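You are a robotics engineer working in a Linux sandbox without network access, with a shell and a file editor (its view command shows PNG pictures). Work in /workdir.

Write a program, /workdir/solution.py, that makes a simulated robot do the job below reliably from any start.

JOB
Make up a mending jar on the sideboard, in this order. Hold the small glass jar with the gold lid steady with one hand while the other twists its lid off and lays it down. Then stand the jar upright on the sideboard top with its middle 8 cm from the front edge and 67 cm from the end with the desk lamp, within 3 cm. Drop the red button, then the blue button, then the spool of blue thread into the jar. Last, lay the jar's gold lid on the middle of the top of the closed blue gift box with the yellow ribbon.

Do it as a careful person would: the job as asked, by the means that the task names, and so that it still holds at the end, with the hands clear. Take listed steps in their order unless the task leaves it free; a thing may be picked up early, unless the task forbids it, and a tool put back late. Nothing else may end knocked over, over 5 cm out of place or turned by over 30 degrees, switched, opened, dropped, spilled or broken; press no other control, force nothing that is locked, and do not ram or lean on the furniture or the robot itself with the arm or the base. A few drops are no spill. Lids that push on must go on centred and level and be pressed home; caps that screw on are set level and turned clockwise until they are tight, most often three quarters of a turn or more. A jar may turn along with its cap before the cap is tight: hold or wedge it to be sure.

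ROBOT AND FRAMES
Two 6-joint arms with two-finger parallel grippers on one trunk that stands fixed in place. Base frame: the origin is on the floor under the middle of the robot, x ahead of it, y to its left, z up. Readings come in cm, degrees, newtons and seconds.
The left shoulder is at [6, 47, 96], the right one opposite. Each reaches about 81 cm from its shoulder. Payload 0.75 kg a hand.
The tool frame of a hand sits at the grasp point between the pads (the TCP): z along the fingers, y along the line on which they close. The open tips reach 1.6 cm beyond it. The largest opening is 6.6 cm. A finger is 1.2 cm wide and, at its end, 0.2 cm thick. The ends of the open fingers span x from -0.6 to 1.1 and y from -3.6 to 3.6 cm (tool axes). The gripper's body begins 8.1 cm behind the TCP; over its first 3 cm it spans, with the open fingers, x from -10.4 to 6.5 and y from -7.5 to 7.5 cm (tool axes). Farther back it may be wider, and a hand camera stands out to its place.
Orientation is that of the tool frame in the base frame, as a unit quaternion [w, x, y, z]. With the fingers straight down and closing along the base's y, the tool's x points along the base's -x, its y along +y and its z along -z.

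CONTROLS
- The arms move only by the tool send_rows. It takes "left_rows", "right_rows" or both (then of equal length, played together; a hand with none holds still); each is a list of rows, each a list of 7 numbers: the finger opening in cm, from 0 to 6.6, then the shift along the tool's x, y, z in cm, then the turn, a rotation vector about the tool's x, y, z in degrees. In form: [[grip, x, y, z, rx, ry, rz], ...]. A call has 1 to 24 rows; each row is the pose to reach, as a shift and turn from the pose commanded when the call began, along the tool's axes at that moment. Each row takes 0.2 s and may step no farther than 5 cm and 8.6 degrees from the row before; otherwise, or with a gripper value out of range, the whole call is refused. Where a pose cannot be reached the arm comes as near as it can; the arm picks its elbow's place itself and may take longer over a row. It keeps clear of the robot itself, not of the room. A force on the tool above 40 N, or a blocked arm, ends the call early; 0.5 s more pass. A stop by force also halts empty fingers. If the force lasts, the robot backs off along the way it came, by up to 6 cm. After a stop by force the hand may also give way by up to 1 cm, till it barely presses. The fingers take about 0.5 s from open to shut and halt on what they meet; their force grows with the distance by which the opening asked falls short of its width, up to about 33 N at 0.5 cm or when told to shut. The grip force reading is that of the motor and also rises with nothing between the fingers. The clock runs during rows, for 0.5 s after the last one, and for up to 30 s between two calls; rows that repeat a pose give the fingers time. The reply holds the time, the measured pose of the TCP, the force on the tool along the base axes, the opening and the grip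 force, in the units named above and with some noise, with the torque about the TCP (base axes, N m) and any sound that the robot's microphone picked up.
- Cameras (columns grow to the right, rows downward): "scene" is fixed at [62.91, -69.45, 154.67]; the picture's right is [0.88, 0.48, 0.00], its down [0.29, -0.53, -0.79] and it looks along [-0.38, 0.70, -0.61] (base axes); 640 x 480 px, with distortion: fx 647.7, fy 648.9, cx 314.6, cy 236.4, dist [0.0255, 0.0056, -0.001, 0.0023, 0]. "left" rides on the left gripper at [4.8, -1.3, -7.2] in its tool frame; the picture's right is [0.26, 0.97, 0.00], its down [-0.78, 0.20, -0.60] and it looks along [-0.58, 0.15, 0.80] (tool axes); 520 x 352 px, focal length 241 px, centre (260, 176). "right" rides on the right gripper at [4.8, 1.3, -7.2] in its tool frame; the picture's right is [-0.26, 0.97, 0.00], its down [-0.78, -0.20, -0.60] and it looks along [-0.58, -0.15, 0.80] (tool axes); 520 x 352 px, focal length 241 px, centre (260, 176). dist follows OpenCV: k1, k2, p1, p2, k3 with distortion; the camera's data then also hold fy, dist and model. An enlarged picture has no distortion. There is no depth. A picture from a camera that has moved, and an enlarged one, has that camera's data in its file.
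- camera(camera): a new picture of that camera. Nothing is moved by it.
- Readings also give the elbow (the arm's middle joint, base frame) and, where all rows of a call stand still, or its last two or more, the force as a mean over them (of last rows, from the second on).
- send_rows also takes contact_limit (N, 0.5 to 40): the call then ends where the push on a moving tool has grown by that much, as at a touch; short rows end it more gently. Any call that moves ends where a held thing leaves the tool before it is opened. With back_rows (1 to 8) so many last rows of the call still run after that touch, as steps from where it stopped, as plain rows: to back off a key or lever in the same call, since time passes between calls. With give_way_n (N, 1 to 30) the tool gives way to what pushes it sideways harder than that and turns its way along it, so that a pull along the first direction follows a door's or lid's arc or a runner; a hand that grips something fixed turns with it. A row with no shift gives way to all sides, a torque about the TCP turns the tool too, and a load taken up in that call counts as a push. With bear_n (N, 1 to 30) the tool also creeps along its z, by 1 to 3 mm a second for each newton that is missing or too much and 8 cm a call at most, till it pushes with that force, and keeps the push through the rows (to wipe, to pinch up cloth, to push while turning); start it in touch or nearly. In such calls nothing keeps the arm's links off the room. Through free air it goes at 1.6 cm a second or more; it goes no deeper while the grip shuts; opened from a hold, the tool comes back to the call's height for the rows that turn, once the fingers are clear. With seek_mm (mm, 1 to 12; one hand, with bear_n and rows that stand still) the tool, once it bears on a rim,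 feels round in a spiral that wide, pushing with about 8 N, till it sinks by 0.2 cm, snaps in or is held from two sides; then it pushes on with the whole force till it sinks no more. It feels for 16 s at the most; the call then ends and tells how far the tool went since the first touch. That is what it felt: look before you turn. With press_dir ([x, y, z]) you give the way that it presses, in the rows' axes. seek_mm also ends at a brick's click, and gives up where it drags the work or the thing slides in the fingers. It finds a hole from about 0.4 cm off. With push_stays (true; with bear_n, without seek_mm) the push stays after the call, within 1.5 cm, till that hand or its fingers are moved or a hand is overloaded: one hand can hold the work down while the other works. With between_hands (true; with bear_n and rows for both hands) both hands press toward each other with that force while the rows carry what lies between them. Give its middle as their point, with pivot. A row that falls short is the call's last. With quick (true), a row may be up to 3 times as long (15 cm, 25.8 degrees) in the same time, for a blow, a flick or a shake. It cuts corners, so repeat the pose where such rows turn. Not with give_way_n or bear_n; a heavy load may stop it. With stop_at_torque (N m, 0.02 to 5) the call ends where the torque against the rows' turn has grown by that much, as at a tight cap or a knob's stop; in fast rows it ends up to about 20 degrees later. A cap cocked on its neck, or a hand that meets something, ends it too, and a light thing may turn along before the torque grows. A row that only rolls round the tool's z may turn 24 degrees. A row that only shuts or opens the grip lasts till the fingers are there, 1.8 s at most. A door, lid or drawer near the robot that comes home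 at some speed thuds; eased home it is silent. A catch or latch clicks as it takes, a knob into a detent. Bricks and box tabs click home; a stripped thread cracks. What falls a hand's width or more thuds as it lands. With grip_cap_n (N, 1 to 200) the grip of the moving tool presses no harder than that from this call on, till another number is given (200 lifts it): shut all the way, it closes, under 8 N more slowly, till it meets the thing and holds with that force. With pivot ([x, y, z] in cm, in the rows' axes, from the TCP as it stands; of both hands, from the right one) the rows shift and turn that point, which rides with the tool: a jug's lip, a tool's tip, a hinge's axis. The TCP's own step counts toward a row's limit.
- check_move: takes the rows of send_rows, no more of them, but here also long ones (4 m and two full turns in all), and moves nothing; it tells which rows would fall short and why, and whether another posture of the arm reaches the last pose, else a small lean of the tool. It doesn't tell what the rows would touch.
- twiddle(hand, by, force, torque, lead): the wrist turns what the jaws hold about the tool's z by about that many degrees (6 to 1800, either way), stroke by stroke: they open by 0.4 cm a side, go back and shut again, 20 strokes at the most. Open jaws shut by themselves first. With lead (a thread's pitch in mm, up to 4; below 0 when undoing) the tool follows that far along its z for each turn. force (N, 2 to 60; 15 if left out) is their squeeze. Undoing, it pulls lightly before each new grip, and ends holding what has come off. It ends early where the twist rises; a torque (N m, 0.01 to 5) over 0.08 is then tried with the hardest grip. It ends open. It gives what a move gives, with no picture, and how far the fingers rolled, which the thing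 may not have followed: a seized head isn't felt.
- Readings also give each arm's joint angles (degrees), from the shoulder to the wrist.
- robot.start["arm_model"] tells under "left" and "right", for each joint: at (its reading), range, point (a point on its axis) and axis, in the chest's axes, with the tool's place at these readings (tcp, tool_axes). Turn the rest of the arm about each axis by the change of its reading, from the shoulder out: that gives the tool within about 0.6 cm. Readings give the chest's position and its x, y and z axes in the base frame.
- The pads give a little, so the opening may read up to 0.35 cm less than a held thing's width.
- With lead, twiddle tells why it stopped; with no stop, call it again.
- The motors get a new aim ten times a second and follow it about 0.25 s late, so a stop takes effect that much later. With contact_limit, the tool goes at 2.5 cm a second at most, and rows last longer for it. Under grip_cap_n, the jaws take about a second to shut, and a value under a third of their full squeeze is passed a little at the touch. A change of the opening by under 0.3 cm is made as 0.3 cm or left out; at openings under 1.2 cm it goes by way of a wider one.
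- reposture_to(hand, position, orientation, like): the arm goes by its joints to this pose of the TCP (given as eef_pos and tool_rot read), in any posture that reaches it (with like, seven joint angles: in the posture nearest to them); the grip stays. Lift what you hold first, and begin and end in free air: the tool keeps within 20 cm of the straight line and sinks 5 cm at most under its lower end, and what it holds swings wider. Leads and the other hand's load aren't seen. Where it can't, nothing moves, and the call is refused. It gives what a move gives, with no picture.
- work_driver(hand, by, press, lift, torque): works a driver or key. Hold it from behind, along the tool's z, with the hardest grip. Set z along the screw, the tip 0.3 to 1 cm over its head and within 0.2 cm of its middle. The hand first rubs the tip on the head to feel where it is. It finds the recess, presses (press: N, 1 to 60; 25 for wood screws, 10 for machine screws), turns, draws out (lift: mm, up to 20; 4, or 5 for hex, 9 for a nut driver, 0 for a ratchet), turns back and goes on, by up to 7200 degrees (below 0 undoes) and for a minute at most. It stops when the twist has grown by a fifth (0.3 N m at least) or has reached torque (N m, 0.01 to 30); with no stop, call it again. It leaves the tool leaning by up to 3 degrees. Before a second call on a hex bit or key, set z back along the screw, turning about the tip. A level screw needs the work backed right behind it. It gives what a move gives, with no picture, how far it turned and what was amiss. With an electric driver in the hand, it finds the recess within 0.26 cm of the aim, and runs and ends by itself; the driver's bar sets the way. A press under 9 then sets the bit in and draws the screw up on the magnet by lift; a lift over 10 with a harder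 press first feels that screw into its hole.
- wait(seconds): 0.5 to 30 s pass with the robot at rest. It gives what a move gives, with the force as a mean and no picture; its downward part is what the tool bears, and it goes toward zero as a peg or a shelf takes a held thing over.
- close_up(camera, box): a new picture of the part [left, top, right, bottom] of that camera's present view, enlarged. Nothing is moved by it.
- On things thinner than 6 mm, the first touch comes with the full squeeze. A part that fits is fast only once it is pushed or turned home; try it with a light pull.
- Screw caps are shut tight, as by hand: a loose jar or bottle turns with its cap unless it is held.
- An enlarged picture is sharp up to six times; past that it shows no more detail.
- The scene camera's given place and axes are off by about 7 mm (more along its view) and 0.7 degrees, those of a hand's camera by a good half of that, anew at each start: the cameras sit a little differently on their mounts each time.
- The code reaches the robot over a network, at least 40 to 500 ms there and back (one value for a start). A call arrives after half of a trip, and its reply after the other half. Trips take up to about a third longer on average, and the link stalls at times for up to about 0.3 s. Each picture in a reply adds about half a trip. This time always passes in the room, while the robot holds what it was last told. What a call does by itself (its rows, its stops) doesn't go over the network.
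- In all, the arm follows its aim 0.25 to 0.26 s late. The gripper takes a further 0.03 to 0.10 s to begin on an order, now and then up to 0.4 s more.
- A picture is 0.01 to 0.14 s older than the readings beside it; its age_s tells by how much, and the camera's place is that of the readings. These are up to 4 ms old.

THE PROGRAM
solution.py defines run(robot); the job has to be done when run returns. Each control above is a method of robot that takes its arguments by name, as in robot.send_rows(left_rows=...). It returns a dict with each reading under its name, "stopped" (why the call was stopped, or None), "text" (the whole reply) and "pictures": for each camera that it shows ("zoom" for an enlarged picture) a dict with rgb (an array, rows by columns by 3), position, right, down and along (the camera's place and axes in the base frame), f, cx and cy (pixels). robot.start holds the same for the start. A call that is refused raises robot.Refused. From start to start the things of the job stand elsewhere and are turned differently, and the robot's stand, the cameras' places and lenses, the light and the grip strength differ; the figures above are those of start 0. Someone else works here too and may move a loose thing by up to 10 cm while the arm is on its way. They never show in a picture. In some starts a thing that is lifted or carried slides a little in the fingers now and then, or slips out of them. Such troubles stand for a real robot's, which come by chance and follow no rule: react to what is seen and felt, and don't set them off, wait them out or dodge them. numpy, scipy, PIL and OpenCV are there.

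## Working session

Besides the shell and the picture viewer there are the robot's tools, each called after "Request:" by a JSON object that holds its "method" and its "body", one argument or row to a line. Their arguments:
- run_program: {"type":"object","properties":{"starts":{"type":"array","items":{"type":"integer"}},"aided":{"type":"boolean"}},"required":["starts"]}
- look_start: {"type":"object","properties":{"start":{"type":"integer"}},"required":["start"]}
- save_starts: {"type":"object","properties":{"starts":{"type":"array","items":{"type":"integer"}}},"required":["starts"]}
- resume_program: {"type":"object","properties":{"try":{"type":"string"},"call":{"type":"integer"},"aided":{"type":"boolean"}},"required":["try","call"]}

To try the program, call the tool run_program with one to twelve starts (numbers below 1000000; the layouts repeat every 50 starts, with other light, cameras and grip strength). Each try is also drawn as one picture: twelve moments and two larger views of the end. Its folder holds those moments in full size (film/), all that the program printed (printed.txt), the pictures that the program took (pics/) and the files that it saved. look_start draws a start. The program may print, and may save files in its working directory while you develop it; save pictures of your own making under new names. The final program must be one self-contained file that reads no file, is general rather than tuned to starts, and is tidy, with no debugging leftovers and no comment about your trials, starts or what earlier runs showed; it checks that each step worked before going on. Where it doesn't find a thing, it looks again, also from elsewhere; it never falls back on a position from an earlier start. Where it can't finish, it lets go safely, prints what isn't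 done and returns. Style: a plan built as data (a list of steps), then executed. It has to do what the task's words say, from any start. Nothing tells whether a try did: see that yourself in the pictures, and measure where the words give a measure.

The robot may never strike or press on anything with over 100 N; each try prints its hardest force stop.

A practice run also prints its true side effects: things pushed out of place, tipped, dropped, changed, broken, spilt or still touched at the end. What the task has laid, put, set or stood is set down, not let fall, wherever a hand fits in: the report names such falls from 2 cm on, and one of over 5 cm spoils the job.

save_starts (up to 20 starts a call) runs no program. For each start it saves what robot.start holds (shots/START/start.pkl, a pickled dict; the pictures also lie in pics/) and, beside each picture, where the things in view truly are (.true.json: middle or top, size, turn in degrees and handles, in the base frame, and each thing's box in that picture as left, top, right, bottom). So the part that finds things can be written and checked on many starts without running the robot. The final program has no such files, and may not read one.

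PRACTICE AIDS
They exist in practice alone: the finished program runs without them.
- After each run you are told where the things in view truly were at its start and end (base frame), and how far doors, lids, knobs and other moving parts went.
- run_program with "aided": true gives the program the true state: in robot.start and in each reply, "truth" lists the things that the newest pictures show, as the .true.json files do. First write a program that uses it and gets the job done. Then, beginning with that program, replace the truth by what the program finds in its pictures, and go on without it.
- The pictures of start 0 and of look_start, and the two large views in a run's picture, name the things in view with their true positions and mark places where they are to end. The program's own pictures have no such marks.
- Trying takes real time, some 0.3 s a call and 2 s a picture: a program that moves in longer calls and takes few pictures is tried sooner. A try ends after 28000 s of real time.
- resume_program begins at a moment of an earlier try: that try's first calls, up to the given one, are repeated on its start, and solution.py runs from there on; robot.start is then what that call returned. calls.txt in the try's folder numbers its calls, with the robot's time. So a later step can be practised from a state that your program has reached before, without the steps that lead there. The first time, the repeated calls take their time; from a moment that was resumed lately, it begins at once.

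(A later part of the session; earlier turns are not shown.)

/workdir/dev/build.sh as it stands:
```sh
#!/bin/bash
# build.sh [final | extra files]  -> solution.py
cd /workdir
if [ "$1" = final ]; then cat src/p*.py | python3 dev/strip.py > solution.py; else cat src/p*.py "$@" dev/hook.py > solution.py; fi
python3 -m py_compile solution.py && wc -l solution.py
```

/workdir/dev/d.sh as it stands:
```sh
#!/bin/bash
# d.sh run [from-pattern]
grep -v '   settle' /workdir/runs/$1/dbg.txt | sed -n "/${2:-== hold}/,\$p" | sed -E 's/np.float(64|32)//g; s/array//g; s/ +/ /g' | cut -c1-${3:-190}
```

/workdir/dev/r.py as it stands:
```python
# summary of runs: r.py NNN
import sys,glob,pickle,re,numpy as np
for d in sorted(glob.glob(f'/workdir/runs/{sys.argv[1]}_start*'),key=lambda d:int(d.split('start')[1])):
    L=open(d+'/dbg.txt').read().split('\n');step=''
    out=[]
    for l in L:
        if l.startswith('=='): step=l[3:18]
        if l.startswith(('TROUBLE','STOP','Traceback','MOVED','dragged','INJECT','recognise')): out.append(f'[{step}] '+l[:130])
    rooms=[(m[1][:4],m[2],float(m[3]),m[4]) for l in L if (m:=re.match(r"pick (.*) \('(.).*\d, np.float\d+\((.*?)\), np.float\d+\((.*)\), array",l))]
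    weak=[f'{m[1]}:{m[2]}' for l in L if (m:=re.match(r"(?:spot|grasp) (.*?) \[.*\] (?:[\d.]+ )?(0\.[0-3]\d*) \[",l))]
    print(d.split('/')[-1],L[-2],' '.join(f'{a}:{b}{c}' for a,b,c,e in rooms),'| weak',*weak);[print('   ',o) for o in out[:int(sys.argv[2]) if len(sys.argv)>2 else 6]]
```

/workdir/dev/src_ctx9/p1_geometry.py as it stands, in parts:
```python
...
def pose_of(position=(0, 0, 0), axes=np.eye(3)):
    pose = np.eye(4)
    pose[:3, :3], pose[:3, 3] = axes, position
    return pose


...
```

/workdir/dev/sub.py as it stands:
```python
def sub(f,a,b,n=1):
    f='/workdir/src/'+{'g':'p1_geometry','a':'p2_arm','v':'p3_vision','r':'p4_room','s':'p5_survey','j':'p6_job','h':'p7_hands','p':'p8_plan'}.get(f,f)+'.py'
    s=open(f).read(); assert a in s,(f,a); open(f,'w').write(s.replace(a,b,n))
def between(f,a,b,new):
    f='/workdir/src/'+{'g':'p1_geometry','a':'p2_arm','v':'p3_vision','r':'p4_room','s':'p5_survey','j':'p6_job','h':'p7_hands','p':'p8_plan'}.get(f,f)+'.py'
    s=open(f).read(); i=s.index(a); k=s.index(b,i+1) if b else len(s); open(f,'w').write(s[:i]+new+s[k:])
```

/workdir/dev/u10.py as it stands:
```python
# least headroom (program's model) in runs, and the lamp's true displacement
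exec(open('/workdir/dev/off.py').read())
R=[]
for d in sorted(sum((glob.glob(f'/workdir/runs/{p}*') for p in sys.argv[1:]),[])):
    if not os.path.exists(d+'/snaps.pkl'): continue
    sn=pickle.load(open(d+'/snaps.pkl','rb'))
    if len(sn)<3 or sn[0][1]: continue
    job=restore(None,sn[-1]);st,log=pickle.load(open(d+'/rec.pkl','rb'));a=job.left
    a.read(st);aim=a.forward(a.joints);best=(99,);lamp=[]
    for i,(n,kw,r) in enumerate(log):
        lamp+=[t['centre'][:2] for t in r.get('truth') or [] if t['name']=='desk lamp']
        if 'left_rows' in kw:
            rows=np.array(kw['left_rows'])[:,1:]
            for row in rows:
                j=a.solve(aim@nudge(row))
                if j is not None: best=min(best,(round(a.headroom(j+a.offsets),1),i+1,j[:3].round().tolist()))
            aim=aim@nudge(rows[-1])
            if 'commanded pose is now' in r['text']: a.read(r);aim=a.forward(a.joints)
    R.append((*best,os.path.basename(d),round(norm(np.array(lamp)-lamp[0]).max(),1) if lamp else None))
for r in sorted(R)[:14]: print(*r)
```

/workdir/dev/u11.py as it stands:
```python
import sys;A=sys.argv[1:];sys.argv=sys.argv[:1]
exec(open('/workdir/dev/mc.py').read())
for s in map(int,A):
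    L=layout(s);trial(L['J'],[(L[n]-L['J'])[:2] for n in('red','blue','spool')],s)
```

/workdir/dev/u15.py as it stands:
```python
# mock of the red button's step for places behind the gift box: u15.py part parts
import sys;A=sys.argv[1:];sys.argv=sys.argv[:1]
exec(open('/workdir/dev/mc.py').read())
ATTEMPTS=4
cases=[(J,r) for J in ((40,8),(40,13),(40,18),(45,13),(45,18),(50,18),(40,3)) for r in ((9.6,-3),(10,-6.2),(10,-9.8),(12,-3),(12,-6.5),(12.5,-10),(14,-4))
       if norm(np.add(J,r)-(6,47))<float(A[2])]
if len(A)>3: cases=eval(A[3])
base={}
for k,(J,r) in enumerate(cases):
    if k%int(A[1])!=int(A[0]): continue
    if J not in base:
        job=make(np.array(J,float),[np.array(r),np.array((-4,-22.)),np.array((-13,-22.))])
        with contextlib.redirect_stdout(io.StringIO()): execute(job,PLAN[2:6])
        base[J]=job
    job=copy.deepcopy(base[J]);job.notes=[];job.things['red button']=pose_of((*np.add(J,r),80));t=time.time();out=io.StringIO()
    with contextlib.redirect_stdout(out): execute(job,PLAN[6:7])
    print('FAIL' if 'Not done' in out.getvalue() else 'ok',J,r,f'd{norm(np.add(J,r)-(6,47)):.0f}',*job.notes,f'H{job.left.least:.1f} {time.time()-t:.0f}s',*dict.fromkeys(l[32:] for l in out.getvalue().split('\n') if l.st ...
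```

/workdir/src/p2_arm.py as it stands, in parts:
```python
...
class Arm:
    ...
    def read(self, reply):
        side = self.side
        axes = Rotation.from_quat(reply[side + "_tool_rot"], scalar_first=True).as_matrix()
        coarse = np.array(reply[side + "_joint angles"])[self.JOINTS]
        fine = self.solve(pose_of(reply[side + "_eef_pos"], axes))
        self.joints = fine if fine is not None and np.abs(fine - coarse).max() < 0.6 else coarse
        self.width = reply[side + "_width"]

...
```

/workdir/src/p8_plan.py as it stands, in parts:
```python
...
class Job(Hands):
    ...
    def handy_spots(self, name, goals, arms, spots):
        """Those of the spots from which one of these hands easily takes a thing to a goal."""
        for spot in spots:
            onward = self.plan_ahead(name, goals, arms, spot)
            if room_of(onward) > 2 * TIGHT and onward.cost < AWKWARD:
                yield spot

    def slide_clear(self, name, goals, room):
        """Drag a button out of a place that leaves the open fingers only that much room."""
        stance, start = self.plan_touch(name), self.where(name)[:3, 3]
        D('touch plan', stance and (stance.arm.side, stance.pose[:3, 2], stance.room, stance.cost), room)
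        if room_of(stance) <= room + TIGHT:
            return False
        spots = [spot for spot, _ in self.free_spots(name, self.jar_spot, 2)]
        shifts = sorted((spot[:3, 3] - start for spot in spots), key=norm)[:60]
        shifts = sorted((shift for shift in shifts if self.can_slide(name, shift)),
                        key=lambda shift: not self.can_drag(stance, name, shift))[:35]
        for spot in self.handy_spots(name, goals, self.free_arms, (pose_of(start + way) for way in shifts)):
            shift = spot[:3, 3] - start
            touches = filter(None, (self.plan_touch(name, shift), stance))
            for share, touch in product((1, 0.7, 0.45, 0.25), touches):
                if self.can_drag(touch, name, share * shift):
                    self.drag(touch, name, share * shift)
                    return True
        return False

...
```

```bash
cd /workdir && python3 - <<'E'
exec(open('dev/sub.py').read())
sub('p','''        for spot in self.handy_spots(name, goals, self.free_arms, (pose_of(start + way) for way in shifts)):
''','''        spots = self.handy_spots(name, goals, self.free_arms, (pose_of(start + shift) for shift in shifts))
        for spot in islice(spots, 8):
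''')
E
dev/build.sh; (timeout 560 python3 dev/u11.py 13 14 9 22 3 26 2 21 28 25 1 27 29 > /tmp/a.txt 2>&1 &  timeout 560 python3 dev/mc.py 318 336 > /tmp/b.txt 2>&1; wait); cut -c1-330 /tmp/a.txt; echo; cut -c1-330 /tmp/b.txt
```

```text
2080 solution.py
13 ok [40  8] [[11.2, -4.1], [-3.9, -21.2], [-14.0, -21.6]] clos:l1.6 jar:r1.2 DRAG:l1.6[2.7, 6.8] DRAG:l1.7[2.8, 2.5] red :l0.3 red :l1.9 blue:r1.8 spoo:r3.0 lid:r1.6 H0.4 59s
14 ok [45 13] [[10.0, -4.2], [-13.3, -27.2], [-9.0, -21.1]] clos:l1.8 jar:r1.2 DRAG:l0.5[0.9, 11.9] DRAG:l1.5[1.7, 6.4] red :l0.6 blue:r4.7 spoo:r2.3 lid:r1.8 lid:l1.8 H1.4 102s
9 ok [40 18] [[12.1, -9.1], [-3.5, -32.4], [0.3, -24.8]] clos:l1.6 jar:r1.2 red :l0.5 blue:r1.7 spoo:l1.1 lid:r1.7 lid:l2.0 H9.0 40s
22 ok [40 18] [[12.0, -8.4], [-4.7, -23.8], [-13.6, -27.3]] clos:l1.6 jar:r1.2 red :l0.9 blue:r1.9 spoo:l3.1 lid:r1.6 lid:l2.0 H9.0 31s
3 ok [50 13] [[0.9, -10.0], [0.1, -27.0], [0.4, -17.5]] clos:l1.8 jar:r1.2 red :r0.4 blue:r1.5 spoo:r1.6 lid:r2.0 lid:l1.8 H3.1 24s
26 ok [50  8] [[0.7, -25.6], [1.5, -15.1], [-4.1, -30.1]] clos:l1.6 jar:r1.2 red :r1.0 blue:r1.3 spoo:r2.7 lid:r2.1 lid:l1.8 H9.0 25s
2 ok [40 13] [[1.3, -26.3], [-0.2, -18.1], [-10.1, -24.4]] clos:l1.6 jar:r1.2 red :r1.1 blue:r1.6 spoo:r5.0 lid:r1.7 H9.0 29s
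21 ok [45 13] [[-14.9, -11.7], [0.3, -26.6], [-1.8, -20.5]] clos:l1.8 jar:r1.2 red :l1.9 blue:r1.3 spoo:r2.2 lid:r2.0 lid:l1.8 H2.7 32s
28 ok [50 18] [[-11.5, -20.9], [0.7, -26.3], [-4.7, -19.8]] clos:l1.6 jar:r1.2 red :r3.4 blue:r1.2 spoo:l1.7 lid:r1.7 lid:l1.7 H9.0 32s
25 ok [50 13] [[-1.4, -11.2], [-0.3, -16.4], [-9.1, -23.8]] red :r1.6 clos:l1.8 jar:r1.2 red :l1.6 blue:r0.7 spoo:r4.7 lid:r1.7 lid:l1.8 H3.1 32s
1 ok [45 13] [[-14.5, -11.8], [0.9, -12.4], [-2.4, -29.1]] blue:r1.5 clos:l1.8 jar:r1.2 red :r1.6 blue:l1.7 spoo:r3.3 lid:r1.6 lid:l1.8 H2.7 39s
27 ok [50 18] [[-10.2, -4.2], [-7.7, -32.0], [-13.2, -27.1]] clos:l1.8 jar:r1.2 red :l1.8 blue:r1.8 spoo:l4.2 lid:r1.8 lid:l1.8 H3.9 35s
29 ok [45  8] [[-9.5, -2.6], [-0.5, -31.8], [-11.7, -19.5]] clos:l1.6 jar:r1.2 red :l2.0 blue:r1.7 spoo:r2.9 lid:r2.3 H9.0 28s

318 ok [50 18] [[1.8, -25.0], [0.4, -30.1], [-2.0, -19.2]] clos:l1.8 jar:r1.2 red :r0.2 blue:r1.6 spoo:r1.6 lid:r1.8 lid:l1.8 H3.9 26s
319 ok [45 13] [[-11.3, -7.4], [-13.0, -17.7], [-14.0, -27.1]] clos:l1.8 jar:r1.2 red :l2.1 blue:r2.2 spoo:r5.0 lid:r1.6 lid:l1.6 H2.7 37s
320 ok [40  8] [[11.6, -4.0], [-11.8, -4.3], [-4.8, -20.9]] clos:l1.6 jar:r1.2 DRAG:l1.6[3.3, 6.7] red :l0.6 blue:r1.9 spoo:r1.7 lid:r1.6 H0.6 100s
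321 ok [50  8] [[1.9, -9.5], [-1.4, -31.9], [-12.2, -26.7]] red :r0.2 clos:l1.6 jar:r1.2 red :r1.7 blue:r1.7 spoo:r5.0 lid:r2.2 lid:l1.8 H9.0 31s
322 ok [45 13] [[11.2, -1.8], [-12.1, -25.8], [-0.4, -21.8]] clos:l1.8 jar:r1.2 DRAG:l1.3[-0.3, 7.5] red :l0.5 blue:r4.7 spoo:r1.6 lid:r1.8 lid:l1.8 H1.3 93s
323 ok [45  8] [[-10.6, -3.1], [-2.5, -33.1], [-1.1, -17.5]] clos:l1.6 jar:r1.2 red :r1.6 blue:r1.6 spoo:r1.6 lid:r2.3 H9.0 26s
324 ok [40 18] [[-1.4, -21.5], [-0.2, -12.1], [-14.0, -13.5]] blue:r1.5 clos:l1.6 jar:r1.2 red :l1.8 blue:r3.6 spoo:l1.8 lid:r1.6 lid:l2.4 H9.0 47s
325 ok [50 13] [[-2.5, -19.9], [-6.4, -32.4], [-8.5, -22.4]] clos:l1.8 jar:r1.2 red :r0.9 blue:r1.5 spoo:r3.1 lid:r2.1 lid:l1.8 H3.1 26s
326 ok [50 13] [[-14.8, -14.3], [-2.6, -14.0], [-11.6, -26.1]] blue:r3.1 clos:l1.8 jar:r1.2 red :r1.8 blue:l1.6 spoo:r5.0 lid:r1.7 lid:l1.8 H3.1 34s
327 ok [45 13] [[-3.9, -26.7], [-2.6, -32.1], [-9.4, -23.3]] clos:l1.8 jar:r1.2 red :r1.6 blue:r1.7 spoo:r4.3 lid:r1.6 lid:l1.8 H2.7 30s
328 ok [45  8] [[-10.1, -4.7], [-6.1, -31.7], [-10.5, -20.0]] clos:l1.6 jar:r1.2 red :l1.7 blue:r1.8 spoo:r2.4 lid:r1.6 H9.0 28s
329 ok [50 13] [[-4.6, -24.7], [-2.4, -16.5], [-7.3, -33.6]] clos:l1.8 jar:r1.2 red :r2.3 blue:r0.7 spoo:r2.6 lid:r2.1 lid:l1.5 H3.1 24s
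330 ok [50 13] [[-13.6, -12.3], [0.9, -12.8], [-3.7, -29.5]] blue:r1.7 clos:l1.8 jar:r1.2 red :l1.6 blue:r4.4 spoo:r4.2 lid:r2.2 lid:l1.9 H3.1 40s
```

Request:
{"method": "run_program", "body": {
  "starts": [263,264,313,413,414,253,252,272],
  "aided": true
}}

```text
start 263: the program ran to its end; ended at 491 s after 305 calls; force stops 0; side effects: none; picture: runs/048_start263/film.png
truly, at the start (base frame, cm): small honey jar middle [40.0, 8.0, 95.5], turned -90.0 degrees; sideboard top top [44.8, -9.0, 80.0], turned -90.0 degrees; coat button middle [51.2, 3.9, 80.2], turned -180.0 degrees; jar small top [40.0, 8.0, 92.7], turned -90.0 degrees; coat button middle [36.1, -13.2, 80.2], turned 41.0 degrees; thread spool middle [26.0, -13.6, 82.1], turned 66.0 degrees; small honey jar lid middle [40.0, 8.0, 98.2], turned -90.0 degrees; gift box lid middle [40.0, 8.0, 89.7], turned -90.0 degrees; gift box middle [40.0, 8.0, 84.8], turned -90.0 degrees; cash box key middle [43.9, -18.1, 83.6], turned to 0.0 degrees (shut 0.0, open 90.0); coin middle [31.0, -21.0, 80.1], turned -90.0 degrees; cash box lid middle [52.8, -18.0, 87.6], turned to -0.0 degrees (shut 0.0, open 105.0); coin middle [29.0, -25.0, 80.1], turned -90.0 degrees; coin middle [31.0, -29.0, 80.1], turned -90.0 degrees; coin middle [29.0, -33.0, 80.1], turned -90.0 degrees; twenty pence till key middle [36.0, -45.8, 93.4], slid to -0.0 (shut 0.0, open 0.4)
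truly, at the end (base frame, cm): small honey jar middle [31.7, -6.2, 83.2], turned -101.0 degrees; sideboard top top [44.8, -9.0, 80.0], turned -90.0 degrees; coat button middle [31.8, -6.1, 80.6], turned 171.0 degrees; jar small top [31.7, -6.2, 80.4], turned -101.0 degrees; coat button middle [32.5, -6.5, 81.1], turned 106.0 degrees; thread spool middle [32.1, -6.6, 83.5], turned 70.0 degrees; small honey jar lid middle [40.3, 8.2, 92.9], turned 100.0 degrees; gift box lid middle [40.1, 8.1, 89.7], turned -90.0 degrees; twenty pence till key middle [36.0, -45.8, 93.4], slid to -0.0 (shut 0.0, open 0.4); fifty pence till key middle [36.0, -51.4, 93.4], slid to -0.0 (shut 0.0, open 0.4); coin middle [29.0, -33.0, 80.1], turned -90.0 degrees; coin middle [29.0, -25.0, 80.1], turned -90.0 degrees; coin middle [31.0, -29.0, 80.1], turned -90.0 degrees; coin middle [31.0, -21.0, 80.1], turned -90.0 degrees; cash box key middle [43.9, -18.1, 83.6], turned to 0.0 degrees (shut 0.0, open 90.0); desk lamp middle [44.9, 49.3, 102.8], turned -92.0 degrees
truly, parts that move: cash box key turns from 0 (shut) to 90 (open) degrees: 0 at the start, 0 to 0 on the way, 0 at the end; cash box lid turns from 0 (shut) to 105 (open) degrees: -0 at the start, -0 to -0 on the way, -0 at the end; twenty pence till key slides from 0 (shut) to 4 (open) mm: -0 at the start, -0 to -0 on the way, -0 at the end; fifty pence till key slides from 0 (shut) to 4 (open) mm: -0 at the start, -0 to -0 on the way, -0 at the end; one pound fifty till key slides from 0 (shut) to 4 (open) mm: -0 at the start, -0 to -0 on the way, -0 at the end; clear till key slides from 0 (shut) to 4 (open) mm: -0 at the start, -0 to -0 on the way, -0 at the end; desk lamp switch slides from 0 (shut) to 2 (open) mm: -0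 at the start, -0 to -0 on the way, -0 at the end; top sideboard drawer slides from 0 (shut) to 308 (open) mm: 0 at the start, 0 to 0 on the way, 0 at the end
drop the blue button into the jar: the blue button has been moved

start 264: the program ran to its end; ended at 851 s after 511 calls; force stops 0; side effects: none; picture: runs/048_start264/film.png
truly, at the start (base frame, cm): small honey jar middle [45.0, 13.0, 95.5], turned -90.0 degrees; sideboard top top [49.8, -4.0, 80.0], turned -90.0 degrees; coat button middle [55.0, 8.8, 80.2], turned -142.0 degrees; jar small top [45.0, 13.0, 92.7], turned -90.0 degrees; coat button middle [31.7, -14.2, 80.2], turned 97.0 degrees; thread spool middle [36.0, -8.1, 82.1], turned 66.0 degrees; small honey jar lid middle [45.0, 13.0, 98.2], turned -90.0 degrees; gift box lid middle [45.0, 13.0, 89.7], turned -90.0 degrees; fifty pence till key middle [41.0, -46.4, 93.4], slid to -0.0 (shut 0.0, open 0.4); one pound fifty till key middle [41.0, -52.0, 93.4], slid to -0.0 (shut 0.0, open 0.4); twenty pence till key middle [41.0, -40.8, 93.4], slid to -0.0 (shut 0.0, open 0.4); clear till key middle [41.0, -57.6, 93.4], slid to -0.0 (shut 0.0, open 0.4); cash till key middle [41.0, -63.2, 93.4], slid to -0.0 (shut 0.0, open 0.4); shop till middle [48.0, -52.0, 90.2], turned -90.0 degrees; till drawer middle [42.6, -52.0, 83.2], slid to 0.0 (shut 0.0, open 15.0); gift box middle [45.0, 13.0, 84.8], turned -90.0 degrees
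truly, at the end (base frame, cm): small honey jar middle [37.0, -1.1, 83.2], turned -74.0 degrees; sideboard top top [49.8, -4.0, 80.0], turned -90.0 degrees; coat button middle [37.0, -1.0, 80.6], turned -136.0 degrees; jar small top [37.0, -1.1, 80.4], turned -74.0 degrees; thread spool middle [37.3, -0.6, 83.5], turned 72.0 degrees; small honey jar lid middle [45.0, 13.0, 92.9], turned -141.0 degrees; gift box lid middle [45.0, 13.0, 89.7], turned -90.0 degrees; twenty pence till key middle [41.0, -40.8, 93.4], slid to -0.0 (shut 0.0, open 0.4); fifty pence till key middle [41.0, -46.4, 93.4], slid to -0.0 (shut 0.0, open 0.4); one pound fifty till key middle [41.0, -52.0, 93.4], slid to -0.0 (shut 0.0, open 0.4); coin middle [34.0, -28.0, 80.1], turned -90.0 degrees; coin middle [36.0, -24.0, 80.1], turned -90.0 degrees; coin middle [34.0, -20.0, 80.1], turned -90.0 degrees; coin middle [36.0, -16.0, 80.1], turned -90.0 degrees
truly, parts that move: fifty pence till key slides from 0 (shut) to 4 (open) mm: -0 at the start, -0 to -0 on the way, -0 at the end; one pound fifty till key slides from 0 (shut) to 4 (open) mm: -0 at the start, -0 to -0 on the way, -0 at the end; twenty pence till key slides from 0 (shut) to 4 (open) mm: -0 at the start, -0 to -0 on the way, -0 at the end; clear till key slides from 0 (shut) to 4 (open) mm: -0 at the start, -0 to -0 on the way, -0 at the end; cash till key slides from 0 (shut) to 4 (open) mm: -0 at the start, -0 to -0 on the way, -0 at the end; till drawer slides from 0 (shut) to 150 (open) mm: 0 at the start, 0 to 0 on the way, 0 at the end; desk lamp switch slides from 0 (shut) to 2 (open) mm: -0 at the start, -0 to -0 on the way, -0 at the end; cash box key turns from 0 (shut) to 90 (open) degrees: 0 at the start, 0 to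 0 on the way, 0 at the end
drop the red button into the jar: no hand can get at the red button

start 313: the program ran to its end; ended at 618 s after 293 calls; force stops 0; side effects: none; picture: runs/048_start313/film.png
truly, at the start (base frame, cm): small honey jar middle [40.0, 8.0, 95.5], turned -90.0 degrees; sideboard top top [44.8, -9.0, 80.0], turned -90.0 degrees; coat button middle [51.2, 3.9, 80.2], turned -180.0 degrees; jar small top [40.0, 8.0, 92.7], turned -90.0 degrees; coat button middle [36.1, -13.2, 80.2], turned 41.0 degrees; thread spool middle [26.0, -13.6, 82.1], turned 66.0 degrees; small honey jar lid middle [40.0, 8.0, 98.2], turned -90.0 degrees; gift box lid middle [40.0, 8.0, 89.7], turned -90.0 degrees; twenty pence till key middle [36.0, -45.8, 93.4], slid to -0.0 (shut 0.0, open 0.4); fifty pence till key middle [36.0, -51.4, 93.4], slid to -0.0 (shut 0.0, open 0.4); one pound fifty till key middle [36.0, -57.0, 93.4], slid to -0.0 (shut 0.0, open 0.4); clear till key middle [36.0, -62.6, 93.4], slid to -0.0 (shut 0.0, open 0.4); cash till key middle [36.0, -68.2, 93.4], slid to -0.0 (shut 0.0, open 0.4); shop till middle [43.0, -57.0, 90.2], turned -90.0 degrees; till drawer middle [37.6, -57.0, 83.2], slid to 0.0 (shut 0.0, open 15.0); gift box middle [40.0, 8.0, 84.8], turned -90.0 degrees
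truly, at the end (base frame, cm): small honey jar middle [32.0, -6.0, 83.2], turned -99.0 degrees; sideboard top top [44.8, -9.0, 80.0], turned -90.0 degrees; coat button middle [32.1, -6.2, 80.6], turned -80.0 degrees; jar small top [32.0, -6.0, 80.4], turned -99.0 degrees; coat button middle [32.3, -5.4, 81.1], turned 47.0 degrees; thread spool middle [32.1, -6.2, 83.5], turned 70.0 degrees; small honey jar lid middle [40.4, 8.3, 92.9], turned -140.0 degrees; gift box lid middle [40.0, 8.0, 89.7], turned -90.0 degrees; twenty pence till key middle [36.0, -45.8, 93.4], slid to -0.0 (shut 0.0, open 0.4); fifty pence till key middle [36.0, -51.4, 93.4], slid to -0.0 (shut 0.0, open 0.4); coin middle [29.0, -33.0, 80.1], turned -90.0 degrees; coin middle [29.0, -25.0, 80.1], turned -90.0 degrees; coin middle [31.0, -29.0, 80.1], turned -90.0 degrees; one pound fifty till key middle [36.0, -57.0, 93.4], slid to -0.0 (shut 0.0, open 0.4); coin middle [31.0, -21.0, 80.1], turned -90.0 degrees; clear till key middle [36.0, -62.6, 93.4], slid to -0.0 (shut 0.0, open 0.4)
truly, parts that move: twenty pence till key slides from 0 (shut) to 4 (open) mm: -0 at the start, -0 to -0 on the way, -0 at the end; fifty pence till key slides from 0 (shut) to 4 (open) mm: -0 at the start, -0 to -0 on the way, -0 at the end; one pound fifty till key slides from 0 (shut) to 4 (open) mm: -0 at the start, -0 to -0 on the way, -0 at the end; clear till key slides from 0 (shut) to 4 (open) mm: -0 at the start, -0 to -0 on the way, -0 at the end; cash till key slides from 0 (shut) to 4 (open) mm: -0 at the start, -0 to -0 on the way, -0 at the end; till drawer slides from 0 (shut) to 150 (open) mm: 0 at the start, 0 to 0 on the way, 0 at the end; desk lamp switch slides from 0 (shut) to 2 (open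) mm: -0 at the start, -0 to -0 on the way, -0 at the end; cash box key turns from 0 (shut) to 90 (open) degrees: 0 at the start, 0 to 0 on the way, 0 at the end

start 413: the program ran to its end; ended at 478 s after 282 calls; force stops 0; side effects: none; picture: runs/048_start413/film.png
truly, at the start (base frame, cm): small honey jar middle [40.0, 8.0, 95.5], turned -90.0 degrees; sideboard top top [44.8, -9.0, 80.0], turned -90.0 degrees; coat button middle [51.2, 3.9, 80.2], turned -180.0 degrees; jar small top [40.0, 8.0, 92.7], turned -90.0 degrees; coat button middle [36.1, -13.2, 80.2], turned 41.0 degrees; thread spool middle [26.0, -13.6, 82.1], turned 66.0 degrees; small honey jar lid middle [40.0, 8.0, 98.2], turned -90.0 degrees; gift box lid middle [40.0, 8.0, 89.7], turned -90.0 degrees; gift box middle [40.0, 8.0, 84.8], turned -90.0 degrees; cash box key middle [43.9, -18.1, 83.6], turned to 0.0 degrees (shut 0.0, open 90.0); coin middle [31.0, -21.0, 80.1], turned -90.0 degrees; cash box lid middle [52.7, -18.0, 87.6], turned to -0.0 degrees (shut 0.0, open 105.0); coin middle [29.0, -25.0, 80.1], turned -90.0 degrees; coin middle [31.0, -29.0, 80.1], turned -90.0 degrees; coin middle [29.0, -33.0, 80.1], turned -90.0 degrees; twenty pence till key middle [36.0, -45.8, 93.4], slid to -0.0 (shut 0.0, open 0.4)
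truly, at the end (base frame, cm): small honey jar middle [31.9, -6.3, 83.2], turned -120.0 degrees; sideboard top top [44.8, -9.0, 80.0], turned -90.0 degrees; coat button middle [32.1, -6.2, 80.6], turned -169.0 degrees; jar small top [31.9, -6.3, 80.4], turned -120.0 degrees; coat button middle [32.4, -6.2, 81.1], turned 51.0 degrees; thread spool middle [31.8, -6.5, 83.5], turned 77.0 degrees; small honey jar lid middle [40.2, 8.1, 92.9], turned -120.0 degrees; gift box lid middle [40.0, 7.9, 89.7], turned -90.0 degrees; twenty pence till key middle [36.0, -45.8, 93.4], slid to -0.0 (shut 0.0, open 0.4); fifty pence till key middle [36.0, -51.4, 93.4], slid to -0.0 (shut 0.0, open 0.4); coin middle [29.0, -33.0, 80.1], turned -90.0 degrees; coin middle [29.0, -25.0, 80.1], turned -90.0 degrees; coin middle [31.0, -29.0, 80.1], turned -90.0 degrees; coin middle [31.0, -21.0, 80.1], turned -90.0 degrees; desk lamp middle [44.7, 49.4, 102.8], turned -92.0 degrees; cash box key middle [43.9, -18.1, 83.6], turned to 0.0 degrees (shut 0.0, open 90.0)
truly, parts that move: cash box key turns from 0 (shut) to 90 (open) degrees: 0 at the start, 0 to 0 on the way, 0 at the end; cash box lid turns from 0 (shut) to 105 (open) degrees: -0 at the start, -0 to -0 on the way, -0 at the end; twenty pence till key slides from 0 (shut) to 4 (open) mm: -0 at the start, -0 to -0 on the way, -0 at the end; fifty pence till key slides from 0 (shut) to 4 (open) mm: -0 at the start, -0 to -0 on the way, -0 at the end; one pound fifty till key slides from 0 (shut) to 4 (open) mm: -0 at the start, -0 to -0 on the way, -0 at the end; clear till key slides from 0 (shut) to 4 (open) mm: -0 at the start, -0 to -0 on the way, -0 at the end; desk lamp switch slides from 0 (shut) to 2 (open) mm: -0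 at the start, -0 to -0 on the way, -0 at the end; top sideboard drawer slides from 0 (shut) to 308 (open) mm: 0 at the start, 0 to 0 on the way, 0 at the end

start 414: the program ran to its end; ended at 567 s after 327 calls; force stops 0; side effects: none; picture: runs/048_start414/film.png
truly, at the start (base frame, cm): small honey jar middle [45.0, 13.0, 95.5], turned -90.0 degrees; sideboard top top [49.8, -4.0, 80.0], turned -90.0 degrees; coat button middle [55.0, 8.8, 80.2], turned -142.0 degrees; jar small top [45.0, 13.0, 92.7], turned -90.0 degrees; coat button middle [31.7, -14.2, 80.2], turned 97.0 degrees; thread spool middle [36.0, -8.1, 82.1], turned 66.0 degrees; small honey jar lid middle [45.0, 13.0, 98.2], turned -90.0 degrees; gift box lid middle [45.0, 13.0, 89.7], turned -90.0 degrees; fifty pence till key middle [41.0, -46.4, 93.4], slid to -0.0 (shut 0.0, open 0.4); one pound fifty till key middle [41.0, -52.0, 93.4], slid to -0.0 (shut 0.0, open 0.4); twenty pence till key middle [41.0, -40.8, 93.4], slid to -0.0 (shut 0.0, open 0.4); clear till key middle [41.0, -57.6, 93.4], slid to -0.0 (shut 0.0, open 0.4); cash till key middle [41.0, -63.2, 93.4], slid to -0.0 (shut 0.0, open 0.4); shop till middle [48.0, -52.0, 90.2], turned -90.0 degrees; till drawer middle [42.6, -52.0, 83.2], slid to 0.0 (shut 0.0, open 15.0); gift box middle [45.0, 13.0, 84.8], turned -90.0 degrees
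truly, at the end (base frame, cm): small honey jar middle [36.9, -1.5, 83.2], turned -110.0 degrees; sideboard top top [49.8, -4.0, 80.0], turned -90.0 degrees; coat button middle [36.8, -1.5, 80.6], turned -157.0 degrees; jar small top [36.9, -1.5, 80.4], turned -110.0 degrees; coat button middle [37.8, -1.1, 81.1], turned 100.0 degrees; thread spool middle [37.0, -1.4, 83.5], turned 67.0 degrees; small honey jar lid middle [45.2, 12.7, 92.9], turned 48.0 degrees; gift box lid middle [45.1, 12.9, 89.7], turned -90.0 degrees; twenty pence till key middle [41.0, -40.8, 93.4], slid to -0.0 (shut 0.0, open 0.4); fifty pence till key middle [41.0, -46.4, 93.4], slid to -0.0 (shut 0.0, open 0.4); one pound fifty till key middle [41.0, -52.0, 93.4], slid to -0.0 (shut 0.0, open 0.4); coin middle [34.0, -28.0, 80.1], turned -90.0 degrees; coin middle [36.0, -24.0, 80.1], turned -90.0 degrees; coin middle [34.0, -20.0, 80.1], turned -90.0 degrees; coin middle [36.0, -16.0, 80.1], turned -90.0 degrees
truly, parts that move: fifty pence till key slides from 0 (shut) to 4 (open) mm: -0 at the start, -0 to -0 on the way, -0 at the end; one pound fifty till key slides from 0 (shut) to 4 (open) mm: -0 at the start, -0 to -0 on the way, -0 at the end; twenty pence till key slides from 0 (shut) to 4 (open) mm: -0 at the start, -0 to -0 on the way, -0 at the end; clear till key slides from 0 (shut) to 4 (open) mm: -0 at the start, -0 to -0 on the way, -0 at the end; cash till key slides from 0 (shut) to 4 (open) mm: -0 at the start, -0 to -0 on the way, -0 at the end; till drawer slides from 0 (shut) to 150 (open) mm: 0 at the start, 0 to 0 on the way, 0 at the end; desk lamp switch slides from 0 (shut) to 2 (open) mm: -0 at the start, -0 to -0 on the way, -0 at the end; cash box key turns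 from 0 (shut) to 90 (open) degrees: 0 at the start, 0 to 0 on the way, 0 at the end

start 253: the simulator could not run this start; take another

start 252: the program ran to its end; ended at 383 s after 256 calls; force stops 0; side effects: none; picture: runs/048_start252/film.png
truly, at the start (base frame, cm): small honey jar middle [40.0, 13.0, 95.5], turned -90.0 degrees; sideboard top top [44.8, -4.0, 80.0], turned -90.0 degrees; coat button middle [41.3, -13.3, 80.2], turned 105.0 degrees; jar small top [40.0, 13.0, 92.7], turned -90.0 degrees; coat button middle [39.8, -5.1, 80.2], turned 133.0 degrees; thread spool middle [29.9, -11.4, 82.1], turned 140.0 degrees; small honey jar lid middle [40.0, 13.0, 98.2], turned -90.0 degrees; gift box lid middle [40.0, 13.0, 89.7], turned -90.0 degrees; fifty pence till key middle [36.0, -46.4, 93.4], slid to -0.0 (shut 0.0, open 0.4); one pound fifty till key middle [36.0, -52.0, 93.4], slid to -0.0 (shut 0.0, open 0.4); twenty pence till key middle [36.0, -40.8, 93.4], slid to -0.0 (shut 0.0, open 0.4); clear till key middle [36.0, -57.6, 93.4], slid to -0.0 (shut 0.0, open 0.4); cash till key middle [36.0, -63.2, 93.4], slid to -0.0 (shut 0.0, open 0.4); shop till middle [43.0, -52.0, 90.2], turned -90.0 degrees; till drawer middle [37.6, -52.0, 83.2], slid to 0.0 (shut 0.0, open 15.0); gift box middle [40.0, 13.0, 84.8], turned -90.0 degrees
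truly, at the end (base frame, cm): small honey jar middle [31.9, -0.8, 83.2], turned -100.0 degrees; sideboard top top [44.8, -4.0, 80.0], turned -90.0 degrees; coat button middle [31.5, -0.8, 80.6], turned 154.0 degrees; jar small top [31.9, -0.8, 80.4], turned -100.0 degrees; coat button middle [32.5, -1.1, 81.1], turned -172.0 degrees; thread spool middle [31.6, -0.9, 83.5], turned 148.0 degrees; small honey jar lid middle [40.1, 13.2, 92.9], turned -110.0 degrees; gift box lid middle [40.0, 13.0, 89.7], turned -90.0 degrees; twenty pence till key middle [36.0, -40.8, 93.4], slid to -0.0 (shut 0.0, open 0.4); fifty pence till key middle [36.0, -46.4, 93.4], slid to -0.0 (shut 0.0, open 0.4); one pound fifty till key middle [36.0, -52.0, 93.4], slid to -0.0 (shut 0.0, open 0.4); coin middle [29.0, -28.0, 80.1], turned -90.0 degrees; coin middle [31.0, -24.0, 80.1], turned -90.0 degrees; coin middle [29.0, -20.0, 80.1], turned -90.0 degrees; coin middle [31.0, -16.0, 80.1], turned -90.0 degrees; till drawer middle [37.6, -52.0, 83.2], slid to 0.0 (shut 0.0, open 15.0)
truly, parts that move: fifty pence till key slides from 0 (shut) to 4 (open) mm: -0 at the start, -0 to -0 on the way, -0 at the end; one pound fifty till key slides from 0 (shut) to 4 (open) mm: -0 at the start, -0 to -0 on the way, -0 at the end; twenty pence till key slides from 0 (shut) to 4 (open) mm: -0 at the start, -0 to -0 on the way, -0 at the end; clear till key slides from 0 (shut) to 4 (open) mm: -0 at the start, -0 to -0 on the way, -0 at the end; cash till key slides from 0 (shut) to 4 (open) mm: -0 at the start, -0 to -0 on the way, -0 at the end; till drawer slides from 0 (shut) to 150 (open) mm: 0 at the start, 0 to 0 on the way, 0 at the end; cash box key turns from 0 (shut) to 90 (open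) degrees: 0 at the start, 0 to 0 on the way, 0 at the end; desk lamp switch slides from 0 (shut) to 2 (open) mm: -0 at the start, -0 to -0 on the way, -0 at the end

start 272: the program ran to its end; ended at 466 s after 300 calls; force stops 0; side effects: none; picture: runs/048_start272/film.png
truly, at the start (base frame, cm): small honey jar middle [40.0, 18.0, 95.5], turned -90.0 degrees; sideboard top top [44.8, 1.0, 80.0], turned -90.0 degrees; coat button middle [52.0, 9.6, 80.2], turned -116.0 degrees; jar small top [40.0, 18.0, 92.7], turned -90.0 degrees; coat button middle [35.3, -5.8, 80.2], turned -117.0 degrees; thread spool middle [26.4, -9.3, 82.1], turned -169.0 degrees; small honey jar lid middle [40.0, 18.0, 98.2], turned -90.0 degrees; gift box lid middle [40.0, 18.0, 89.7], turned -90.0 degrees; one pound fifty till key middle [36.0, -47.0, 93.4], slid to -0.0 (shut 0.0, open 0.4); clear till key middle [36.0, -52.6, 93.4], slid to -0.0 (shut 0.0, open 0.4); fifty pence till key middle [36.0, -41.4, 93.4], slid to -0.0 (shut 0.0, open 0.4); cash till key middle [36.0, -58.2, 93.4], slid to -0.0 (shut 0.0, open 0.4); twenty pence till key middle [36.0, -35.8, 93.4], slid to -0.0 (shut 0.0, open 0.4); shop till middle [43.0, -47.0, 90.2], turned -90.0 degrees; till drawer middle [37.6, -47.0, 83.2], slid to 0.0 (shut 0.0, open 15.0); gift box middle [40.0, 18.0, 84.8], turned -90.0 degrees
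truly, at the end (base frame, cm): small honey jar middle [31.9, 3.7, 83.2], turned -103.0 degrees; sideboard top top [44.8, 1.0, 80.0], turned -90.0 degrees; coat button middle [31.9, 3.6, 80.6], turned -147.0 degrees; jar small top [31.9, 3.7, 80.4], turned -103.0 degrees; coat button middle [31.7, 4.2, 81.1], turned -104.0 degrees; thread spool middle [31.8, 4.0, 83.5], turned -155.0 degrees; small honey jar lid middle [40.0, 18.0, 92.9], turned 173.0 degrees; gift box lid middle [40.1, 18.0, 89.7], turned -90.0 degrees; twenty pence till key middle [36.0, -35.8, 93.4], slid to -0.0 (shut 0.0, open 0.4); fifty pence till key middle [36.0, -41.4, 93.4], slid to -0.0 (shut 0.0, open 0.4); one pound fifty till key middle [36.0, -47.0, 93.4], slid to -0.0 (shut 0.0, open 0.4); clear till key middle [36.0, -52.6, 93.4], slid to -0.0 (shut 0.0, open 0.4); coin middle [29.0, -23.0, 80.1], turned -90.0 degrees; cash till key middle [36.0, -58.2, 93.4], slid to -0.0 (shut 0.0, open 0.4); coin middle [31.0, -19.0, 80.1], turned -90.0 degrees; till drawer middle [37.6, -47.0, 83.2], slid to 0.0 (shut 0.0, open 15.0)
truly, parts that move: one pound fifty till key slides from 0 (shut) to 4 (open) mm: -0 at the start, -0 to -0 on the way, -0 at the end; clear till key slides from 0 (shut) to 4 (open) mm: -0 at the start, -0 to -0 on the way, -0 at the end; fifty pence till key slides from 0 (shut) to 4 (open) mm: -0 at the start, -0 to -0 on the way, -0 at the end; cash till key slides from 0 (shut) to 4 (open) mm: -0 at the start, -0 to -0 on the way, -0 at the end; twenty pence till key slides from 0 (shut) to 4 (open) mm: -0 at the start, -0 to -0 on the way, -0 at the end; till drawer slides from 0 (shut) to 150 (open) mm: 0 at the start, 0 to 0 on the way, 0 at the end; desk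 lamp switch slides from 0 (shut) to 2 (open) mm: -0 at the start, -0 to -0 on the way, -0 at the end; cash box lid turns from 0 (shut) to 105 (open) degrees: -0 at the start, -0 to -0 on the way, -0 at the end
```

```bash
cd /workdir && python3 dev/r.py 048 | cut -c1-220; python3 dev/u10.py 048; dev/d.sh 048_start264 '== drop the red' 150 | grep -v '  touch\|travel' | head -70
```

```text
048_start252 cpu 55 calls 256 clos:l1.6 jar:r1.3 red :r1.1 blue:r1.7 spoo:r5.0 lid:r1.8 | weak
048_start263 cpu 72 calls 305 clos:l1.6 jar:r1.3 red :l1.5 blue:r1.6 blue:r0.4 spoo:r2.8 lid:r1.7 | weak red button:0.35
    [drop the blue b] TROUBLE the blue button has been moved 211
048_start264 cpu 179 calls 511 clos:l1.8 jar:r0.7 red :l0.6 blue:r4.7 spoo:r2.5 lid:r1.9 lid:l1.7 | weak red button:0.37 red button:0.39 red button:0.38 red button:0.29 red button:0.39
    [drop the red bu] TROUBLE no hand can get at the red button 260
048_start272 cpu 60 calls 300 clos:l1.5 jar:r1.1 red :l0.8 blue:r1.9 spoo:l3.0 lid:r2.5 lid:l2.0 | weak blue button:0.38
048_start313 cpu 144 calls 293 clos:l1.5 jar:r1.2 red :l0.5 blue:r1.7 spoo:r3.0 lid:r1.6 | weak red button:0.28 red button:0.27 jar:0.28
048_start413 cpu 72 calls 282 clos:l1.6 jar:r1.3 red :l1.6 blue:r1.8 spoo:r2.7 lid:r2.0 | weak red button:0.39
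048_start414 cpu 80 calls 327 clos:l1.6 jar:r1.6 red :l1.6 blue:r4.7 spoo:r1.9 lid:r2.0 lid:l1.9 | weak red button:0.31
-0.1 163 [23.0, 51.0, 48.0] 048_start263 0.4
0.0 149 [24.0, 53.0, 47.0] 048_start313 0.0
0.3 154 [24.0, 55.0, 53.0] 048_start413 0.7
0.4 165 [9.0, 63.0, 53.0] 048_start414 0.0
0.6 343 [9.0, 49.0, 56.0] 048_start264 0.0
5.5 10 [26.0, 21.0, 59.0] 048_start252 0.0
7.1 10 [19.0, 22.0, 56.0] 048_start272 0.0
== drop the red button into the jar 139
touch plan ('left', ([-0.25, -0.7 , -0.67]), (0.6091953981448668), (1.1445583398419197)) -inf
spot red button [55.36 8.94 80. ] [0.25 0.36 0. ] 0.52 [([55.0, 8.8], 80.0, 0), ([31.7, -14.2], 80.0, 0)]
spot red button [55.46 8.75 80. ] [ 0.1 -0.19 0. ] 0.37 [([55.0, 8.8], 80.0, 0), ([31.7, -14.2], 80.0, 0)]
 touch 0.35 [ 0.08 -0.15 -0.09]
wiped [ 0.77 2.21 -0.48] [0.75 2.21 0. ]
spot red button [55.37 9.53 80. ] [-0.83 -1.47 0. ] 0.53 [([54.9, 9.2], 80.0, 0), ([31.7, -14.2], 80.0, 0)]
touch plan ('left', ([-0.25, -0.7 , -0.67]), (0.9547768237416729), (1.136375197858661)) -inf
spot red button [55.33 9.25 80. ] [-0.04 -0.28 0. ] 0.5 [([54.9, 9.2], 80.0, 0), ([31.7, -14.2], 80.0, 0)]
spot red button [55.36 9.32 80. ] [0.03 0.06 0. ] 0.39 [([54.9, 9.2], 80.0, 0)]
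 touch 0.35 [ 0.1 -0.09 -0.09]
wiped [ 0.41 1.85 -0.5 ] [1.76 9.89 0. ]
spot red button [55.3 9.66 80. ] [-0.62 -1.81 0. ] 0.49 [([54.9, 9.5], 80.0, 0)]
touch plan ('left', ([-0.21, -0.74, -0.64]), (0.585334936747361), (0.7540271368605007)) -inf
spot red button [55.27 9.29 80. ] [-0.03 -0.36 0. ] 0.93 [([54.9, 9.5], 80.0, 0)]
spot red button [55.29 9.32 80. ] [0.02 0.03 0. ] 0.53 [([54.9, 9.5], 80.0, 0)]
 touch 0.35 [ 0.01 -0.1 -0.09]
wiped [ 0.68 2.35 -0.39] [1.83 9.76 0. ]
spot red button [55.04 9.84 80. ] [-0.64 -1.95 0. ] 0.6 [([54.7, 10.0], 80.0, 0)]
touch plan ('left', ([-0.27, -0.71, -0.65]), (1.0372428975643353), (1.1284738854724448)) -inf
spot red button [55.09 10.02 80. ] [0.05 0.18 0. ] 0.6 [([54.7, 10.0], 80.0, 0)]
spot red button [55.08 10.1 80. ] [-0.01 0.07 0. ] 0.49 [([54.7, 10.0], 80.0, 0)]
 touch 0.35 [ 0.08 -0.12 0.03]
wiped [ 0.51 2.12 -0.63] [2.09 9.58 0. ]
spot red button [55.1 10.18 80. ] [-0.43 -2.12 0. ] 0.41 [([54.7, 10.0], 80.0, 0)]
touch plan ('left', ([-0.28, -0.73, -0.63]), (1.1687821842900272), (1.1263276343257282)) -inf
spot red button [55.11 10.07 80. ] [ 0.01 -0.11 0. ] 0.61 [([54.7, 10.0], 80.0, 0)]
spot red button [55.16 10.14 80. ] [0.05 0.07 0. ] 0.4 [([54.7, 10.0], 80.0, 0)]
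 touch 0.35 [ 0.14 -0.04 -0.01]
wiped [ 0.46 2.07 -0.48] [2.03 9.24 0. ]
spot red button [55.14 10.25 80. ] [-0.55 -2.35 0. ] 0.63 [([54.7, 10.0], 80.0, 0)]
touch plan ('left', ([-0.27, -0.73, -0.63]), (1.1906172304953673), (1.1205189630977586)) -inf
spot red button [55.09 10. 80. ] [-0.05 -0.26 0. ] 0.49 [([54.7, 10.0], 80.0, 0)]
spot red button [55.1 10.08 80. ] [0.01 0.09 0. ] 0.45 [([54.7, 10.0], 80.0, 0)]
 touch 0.35 [ 0.11 -0.14 0.06]
wiped [ 0.4 2.3 -0.44] [1.99 9.17 0. ]
spot red button [55.11 10.24 80. ] [-0.3 -2.14 0. ] 0.54 [([54.7, 10.0], 80.0, 0)]
TROUBLE no hand can get at the red button 260
== drop the red button into the jar 260
touch plan ('left', ([-0.27, -0.71, -0.65]), (1.4360852776524284), (1.1208825777545017)) -inf
spot red button [55.12 10.11 80. ] [ 0.01 -0.13 0. ] 0.42 [([54.7, 10.0], 80.0, 0)]
spot red button [55.16 10.26 80. ] [0.05 0.14 0. ] 0.4 [([54.7, 10.0], 80.0, 0)]
 touch 0.35 [-0.1 -0.07 -0.08]
wiped [ 0.05 2.16 -0.54] [0.01 8.2 0. ]
spot red button [55.2 10.38 80. ] [ 0.28 -2.22 0. ] 0.42 [([54.7, 10.1], 80.0, 0)]
touch plan ('left', ([-0.26, -0.69, -0.67]), (1.4787054456172506), (1.1082880403542532)) -inf
spot red button [55.12 10.13 80. ] [-0.08 -0.25 0. ] 0.51 [([54.7, 10.1], 80.0, 0)]
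spot red button [55.14 10.19 80. ] [0.02 0.06 0. ] 0.44 [([54.7, 10.1], 80.0, 0)]
 touch 0.35 [ 0.13 -0.03 0.32]
wiped [ 0.08 2.02 -0.73] [-0.07 8.06 0. ]
spot red button [55.13 10.27 80. ] [-0.12 -2.14 0. ] 0.5 [([54.7, 10.1], 80.0, 0)]
touch plan ('left', ([-0.27, -0.73, -0.63]), (1.4353841111022563), (1.1137822295566204)) -inf
spot red button [55.12 10.14 80. ] [-0.02 -0.12 0. ] 0.51 [([54.7, 10.1], 80.0, 0)]
spot red button [55.12 10.21 80. ] [0. 0.06 0. ] 0.38 [([54.7, 10.1], 80.0, 0)]
 touch 0.35 [-0.08 0.07 -0.08]
wiped [ 0.03 2.16 -0.48] [-0.01 8.17 0. ]
spot red button [55.18 10.17 80. ] [ 0.45 -2.53 0. ] 0.29 [([54.7, 10.2], 80.0, 0)]
touch plan ('left', ([-0.27, -0.72, -0.63]), (1.4596942494458374), (1.1255117923085762)) -inf
spot red button [55.14 10.14 80. ] [-0.04 -0.03 0. ] 0.39 [([54.7, 10.2], 80.0, 0)]
spot red button [55.12 10.16 80. ] [-0.02 0.02 0. ] 0.42 [([54.7, 10.2], 80.0, 0)]
 touch 0.35 [ 0.03 -0.06 -0.1 ]
 touch 0.75 [ 0.15 -0.2 -0.13]
wiped [ 0.33 1.86 -0.06] [-0.06 8.27 0. ]
wiped [-0.28 5.79 -0.09] [-0.06 8.27 0. ]
wiped [ 0.11 8. -0.1 ] [-0.06 8.27 0. ]
spot red button [54.69 18.65 80. ] [-0.59 0.07 0. ] 0.74 [([54.2, 18.6], 80.0, 0)]
pick red button ('left', ([55. , 19.18, 81.53]), (20.0), 4.4, (0.6), (0.99), ([0.17, 0.3 , 0.94]))
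spot red button [54.68 18.44 80. ] [-0.01 -0.21 0. ] 0.98 [([54.2, 18.6], 80.0, 0)]
spot red button [54.64 18.45 80. ] [-0.04 0.01 0. ] 0.9 [([54.2, 18.6], 80.0, 0)]
 touch 0.35 [ 0.02 0.01 -0.06]
```

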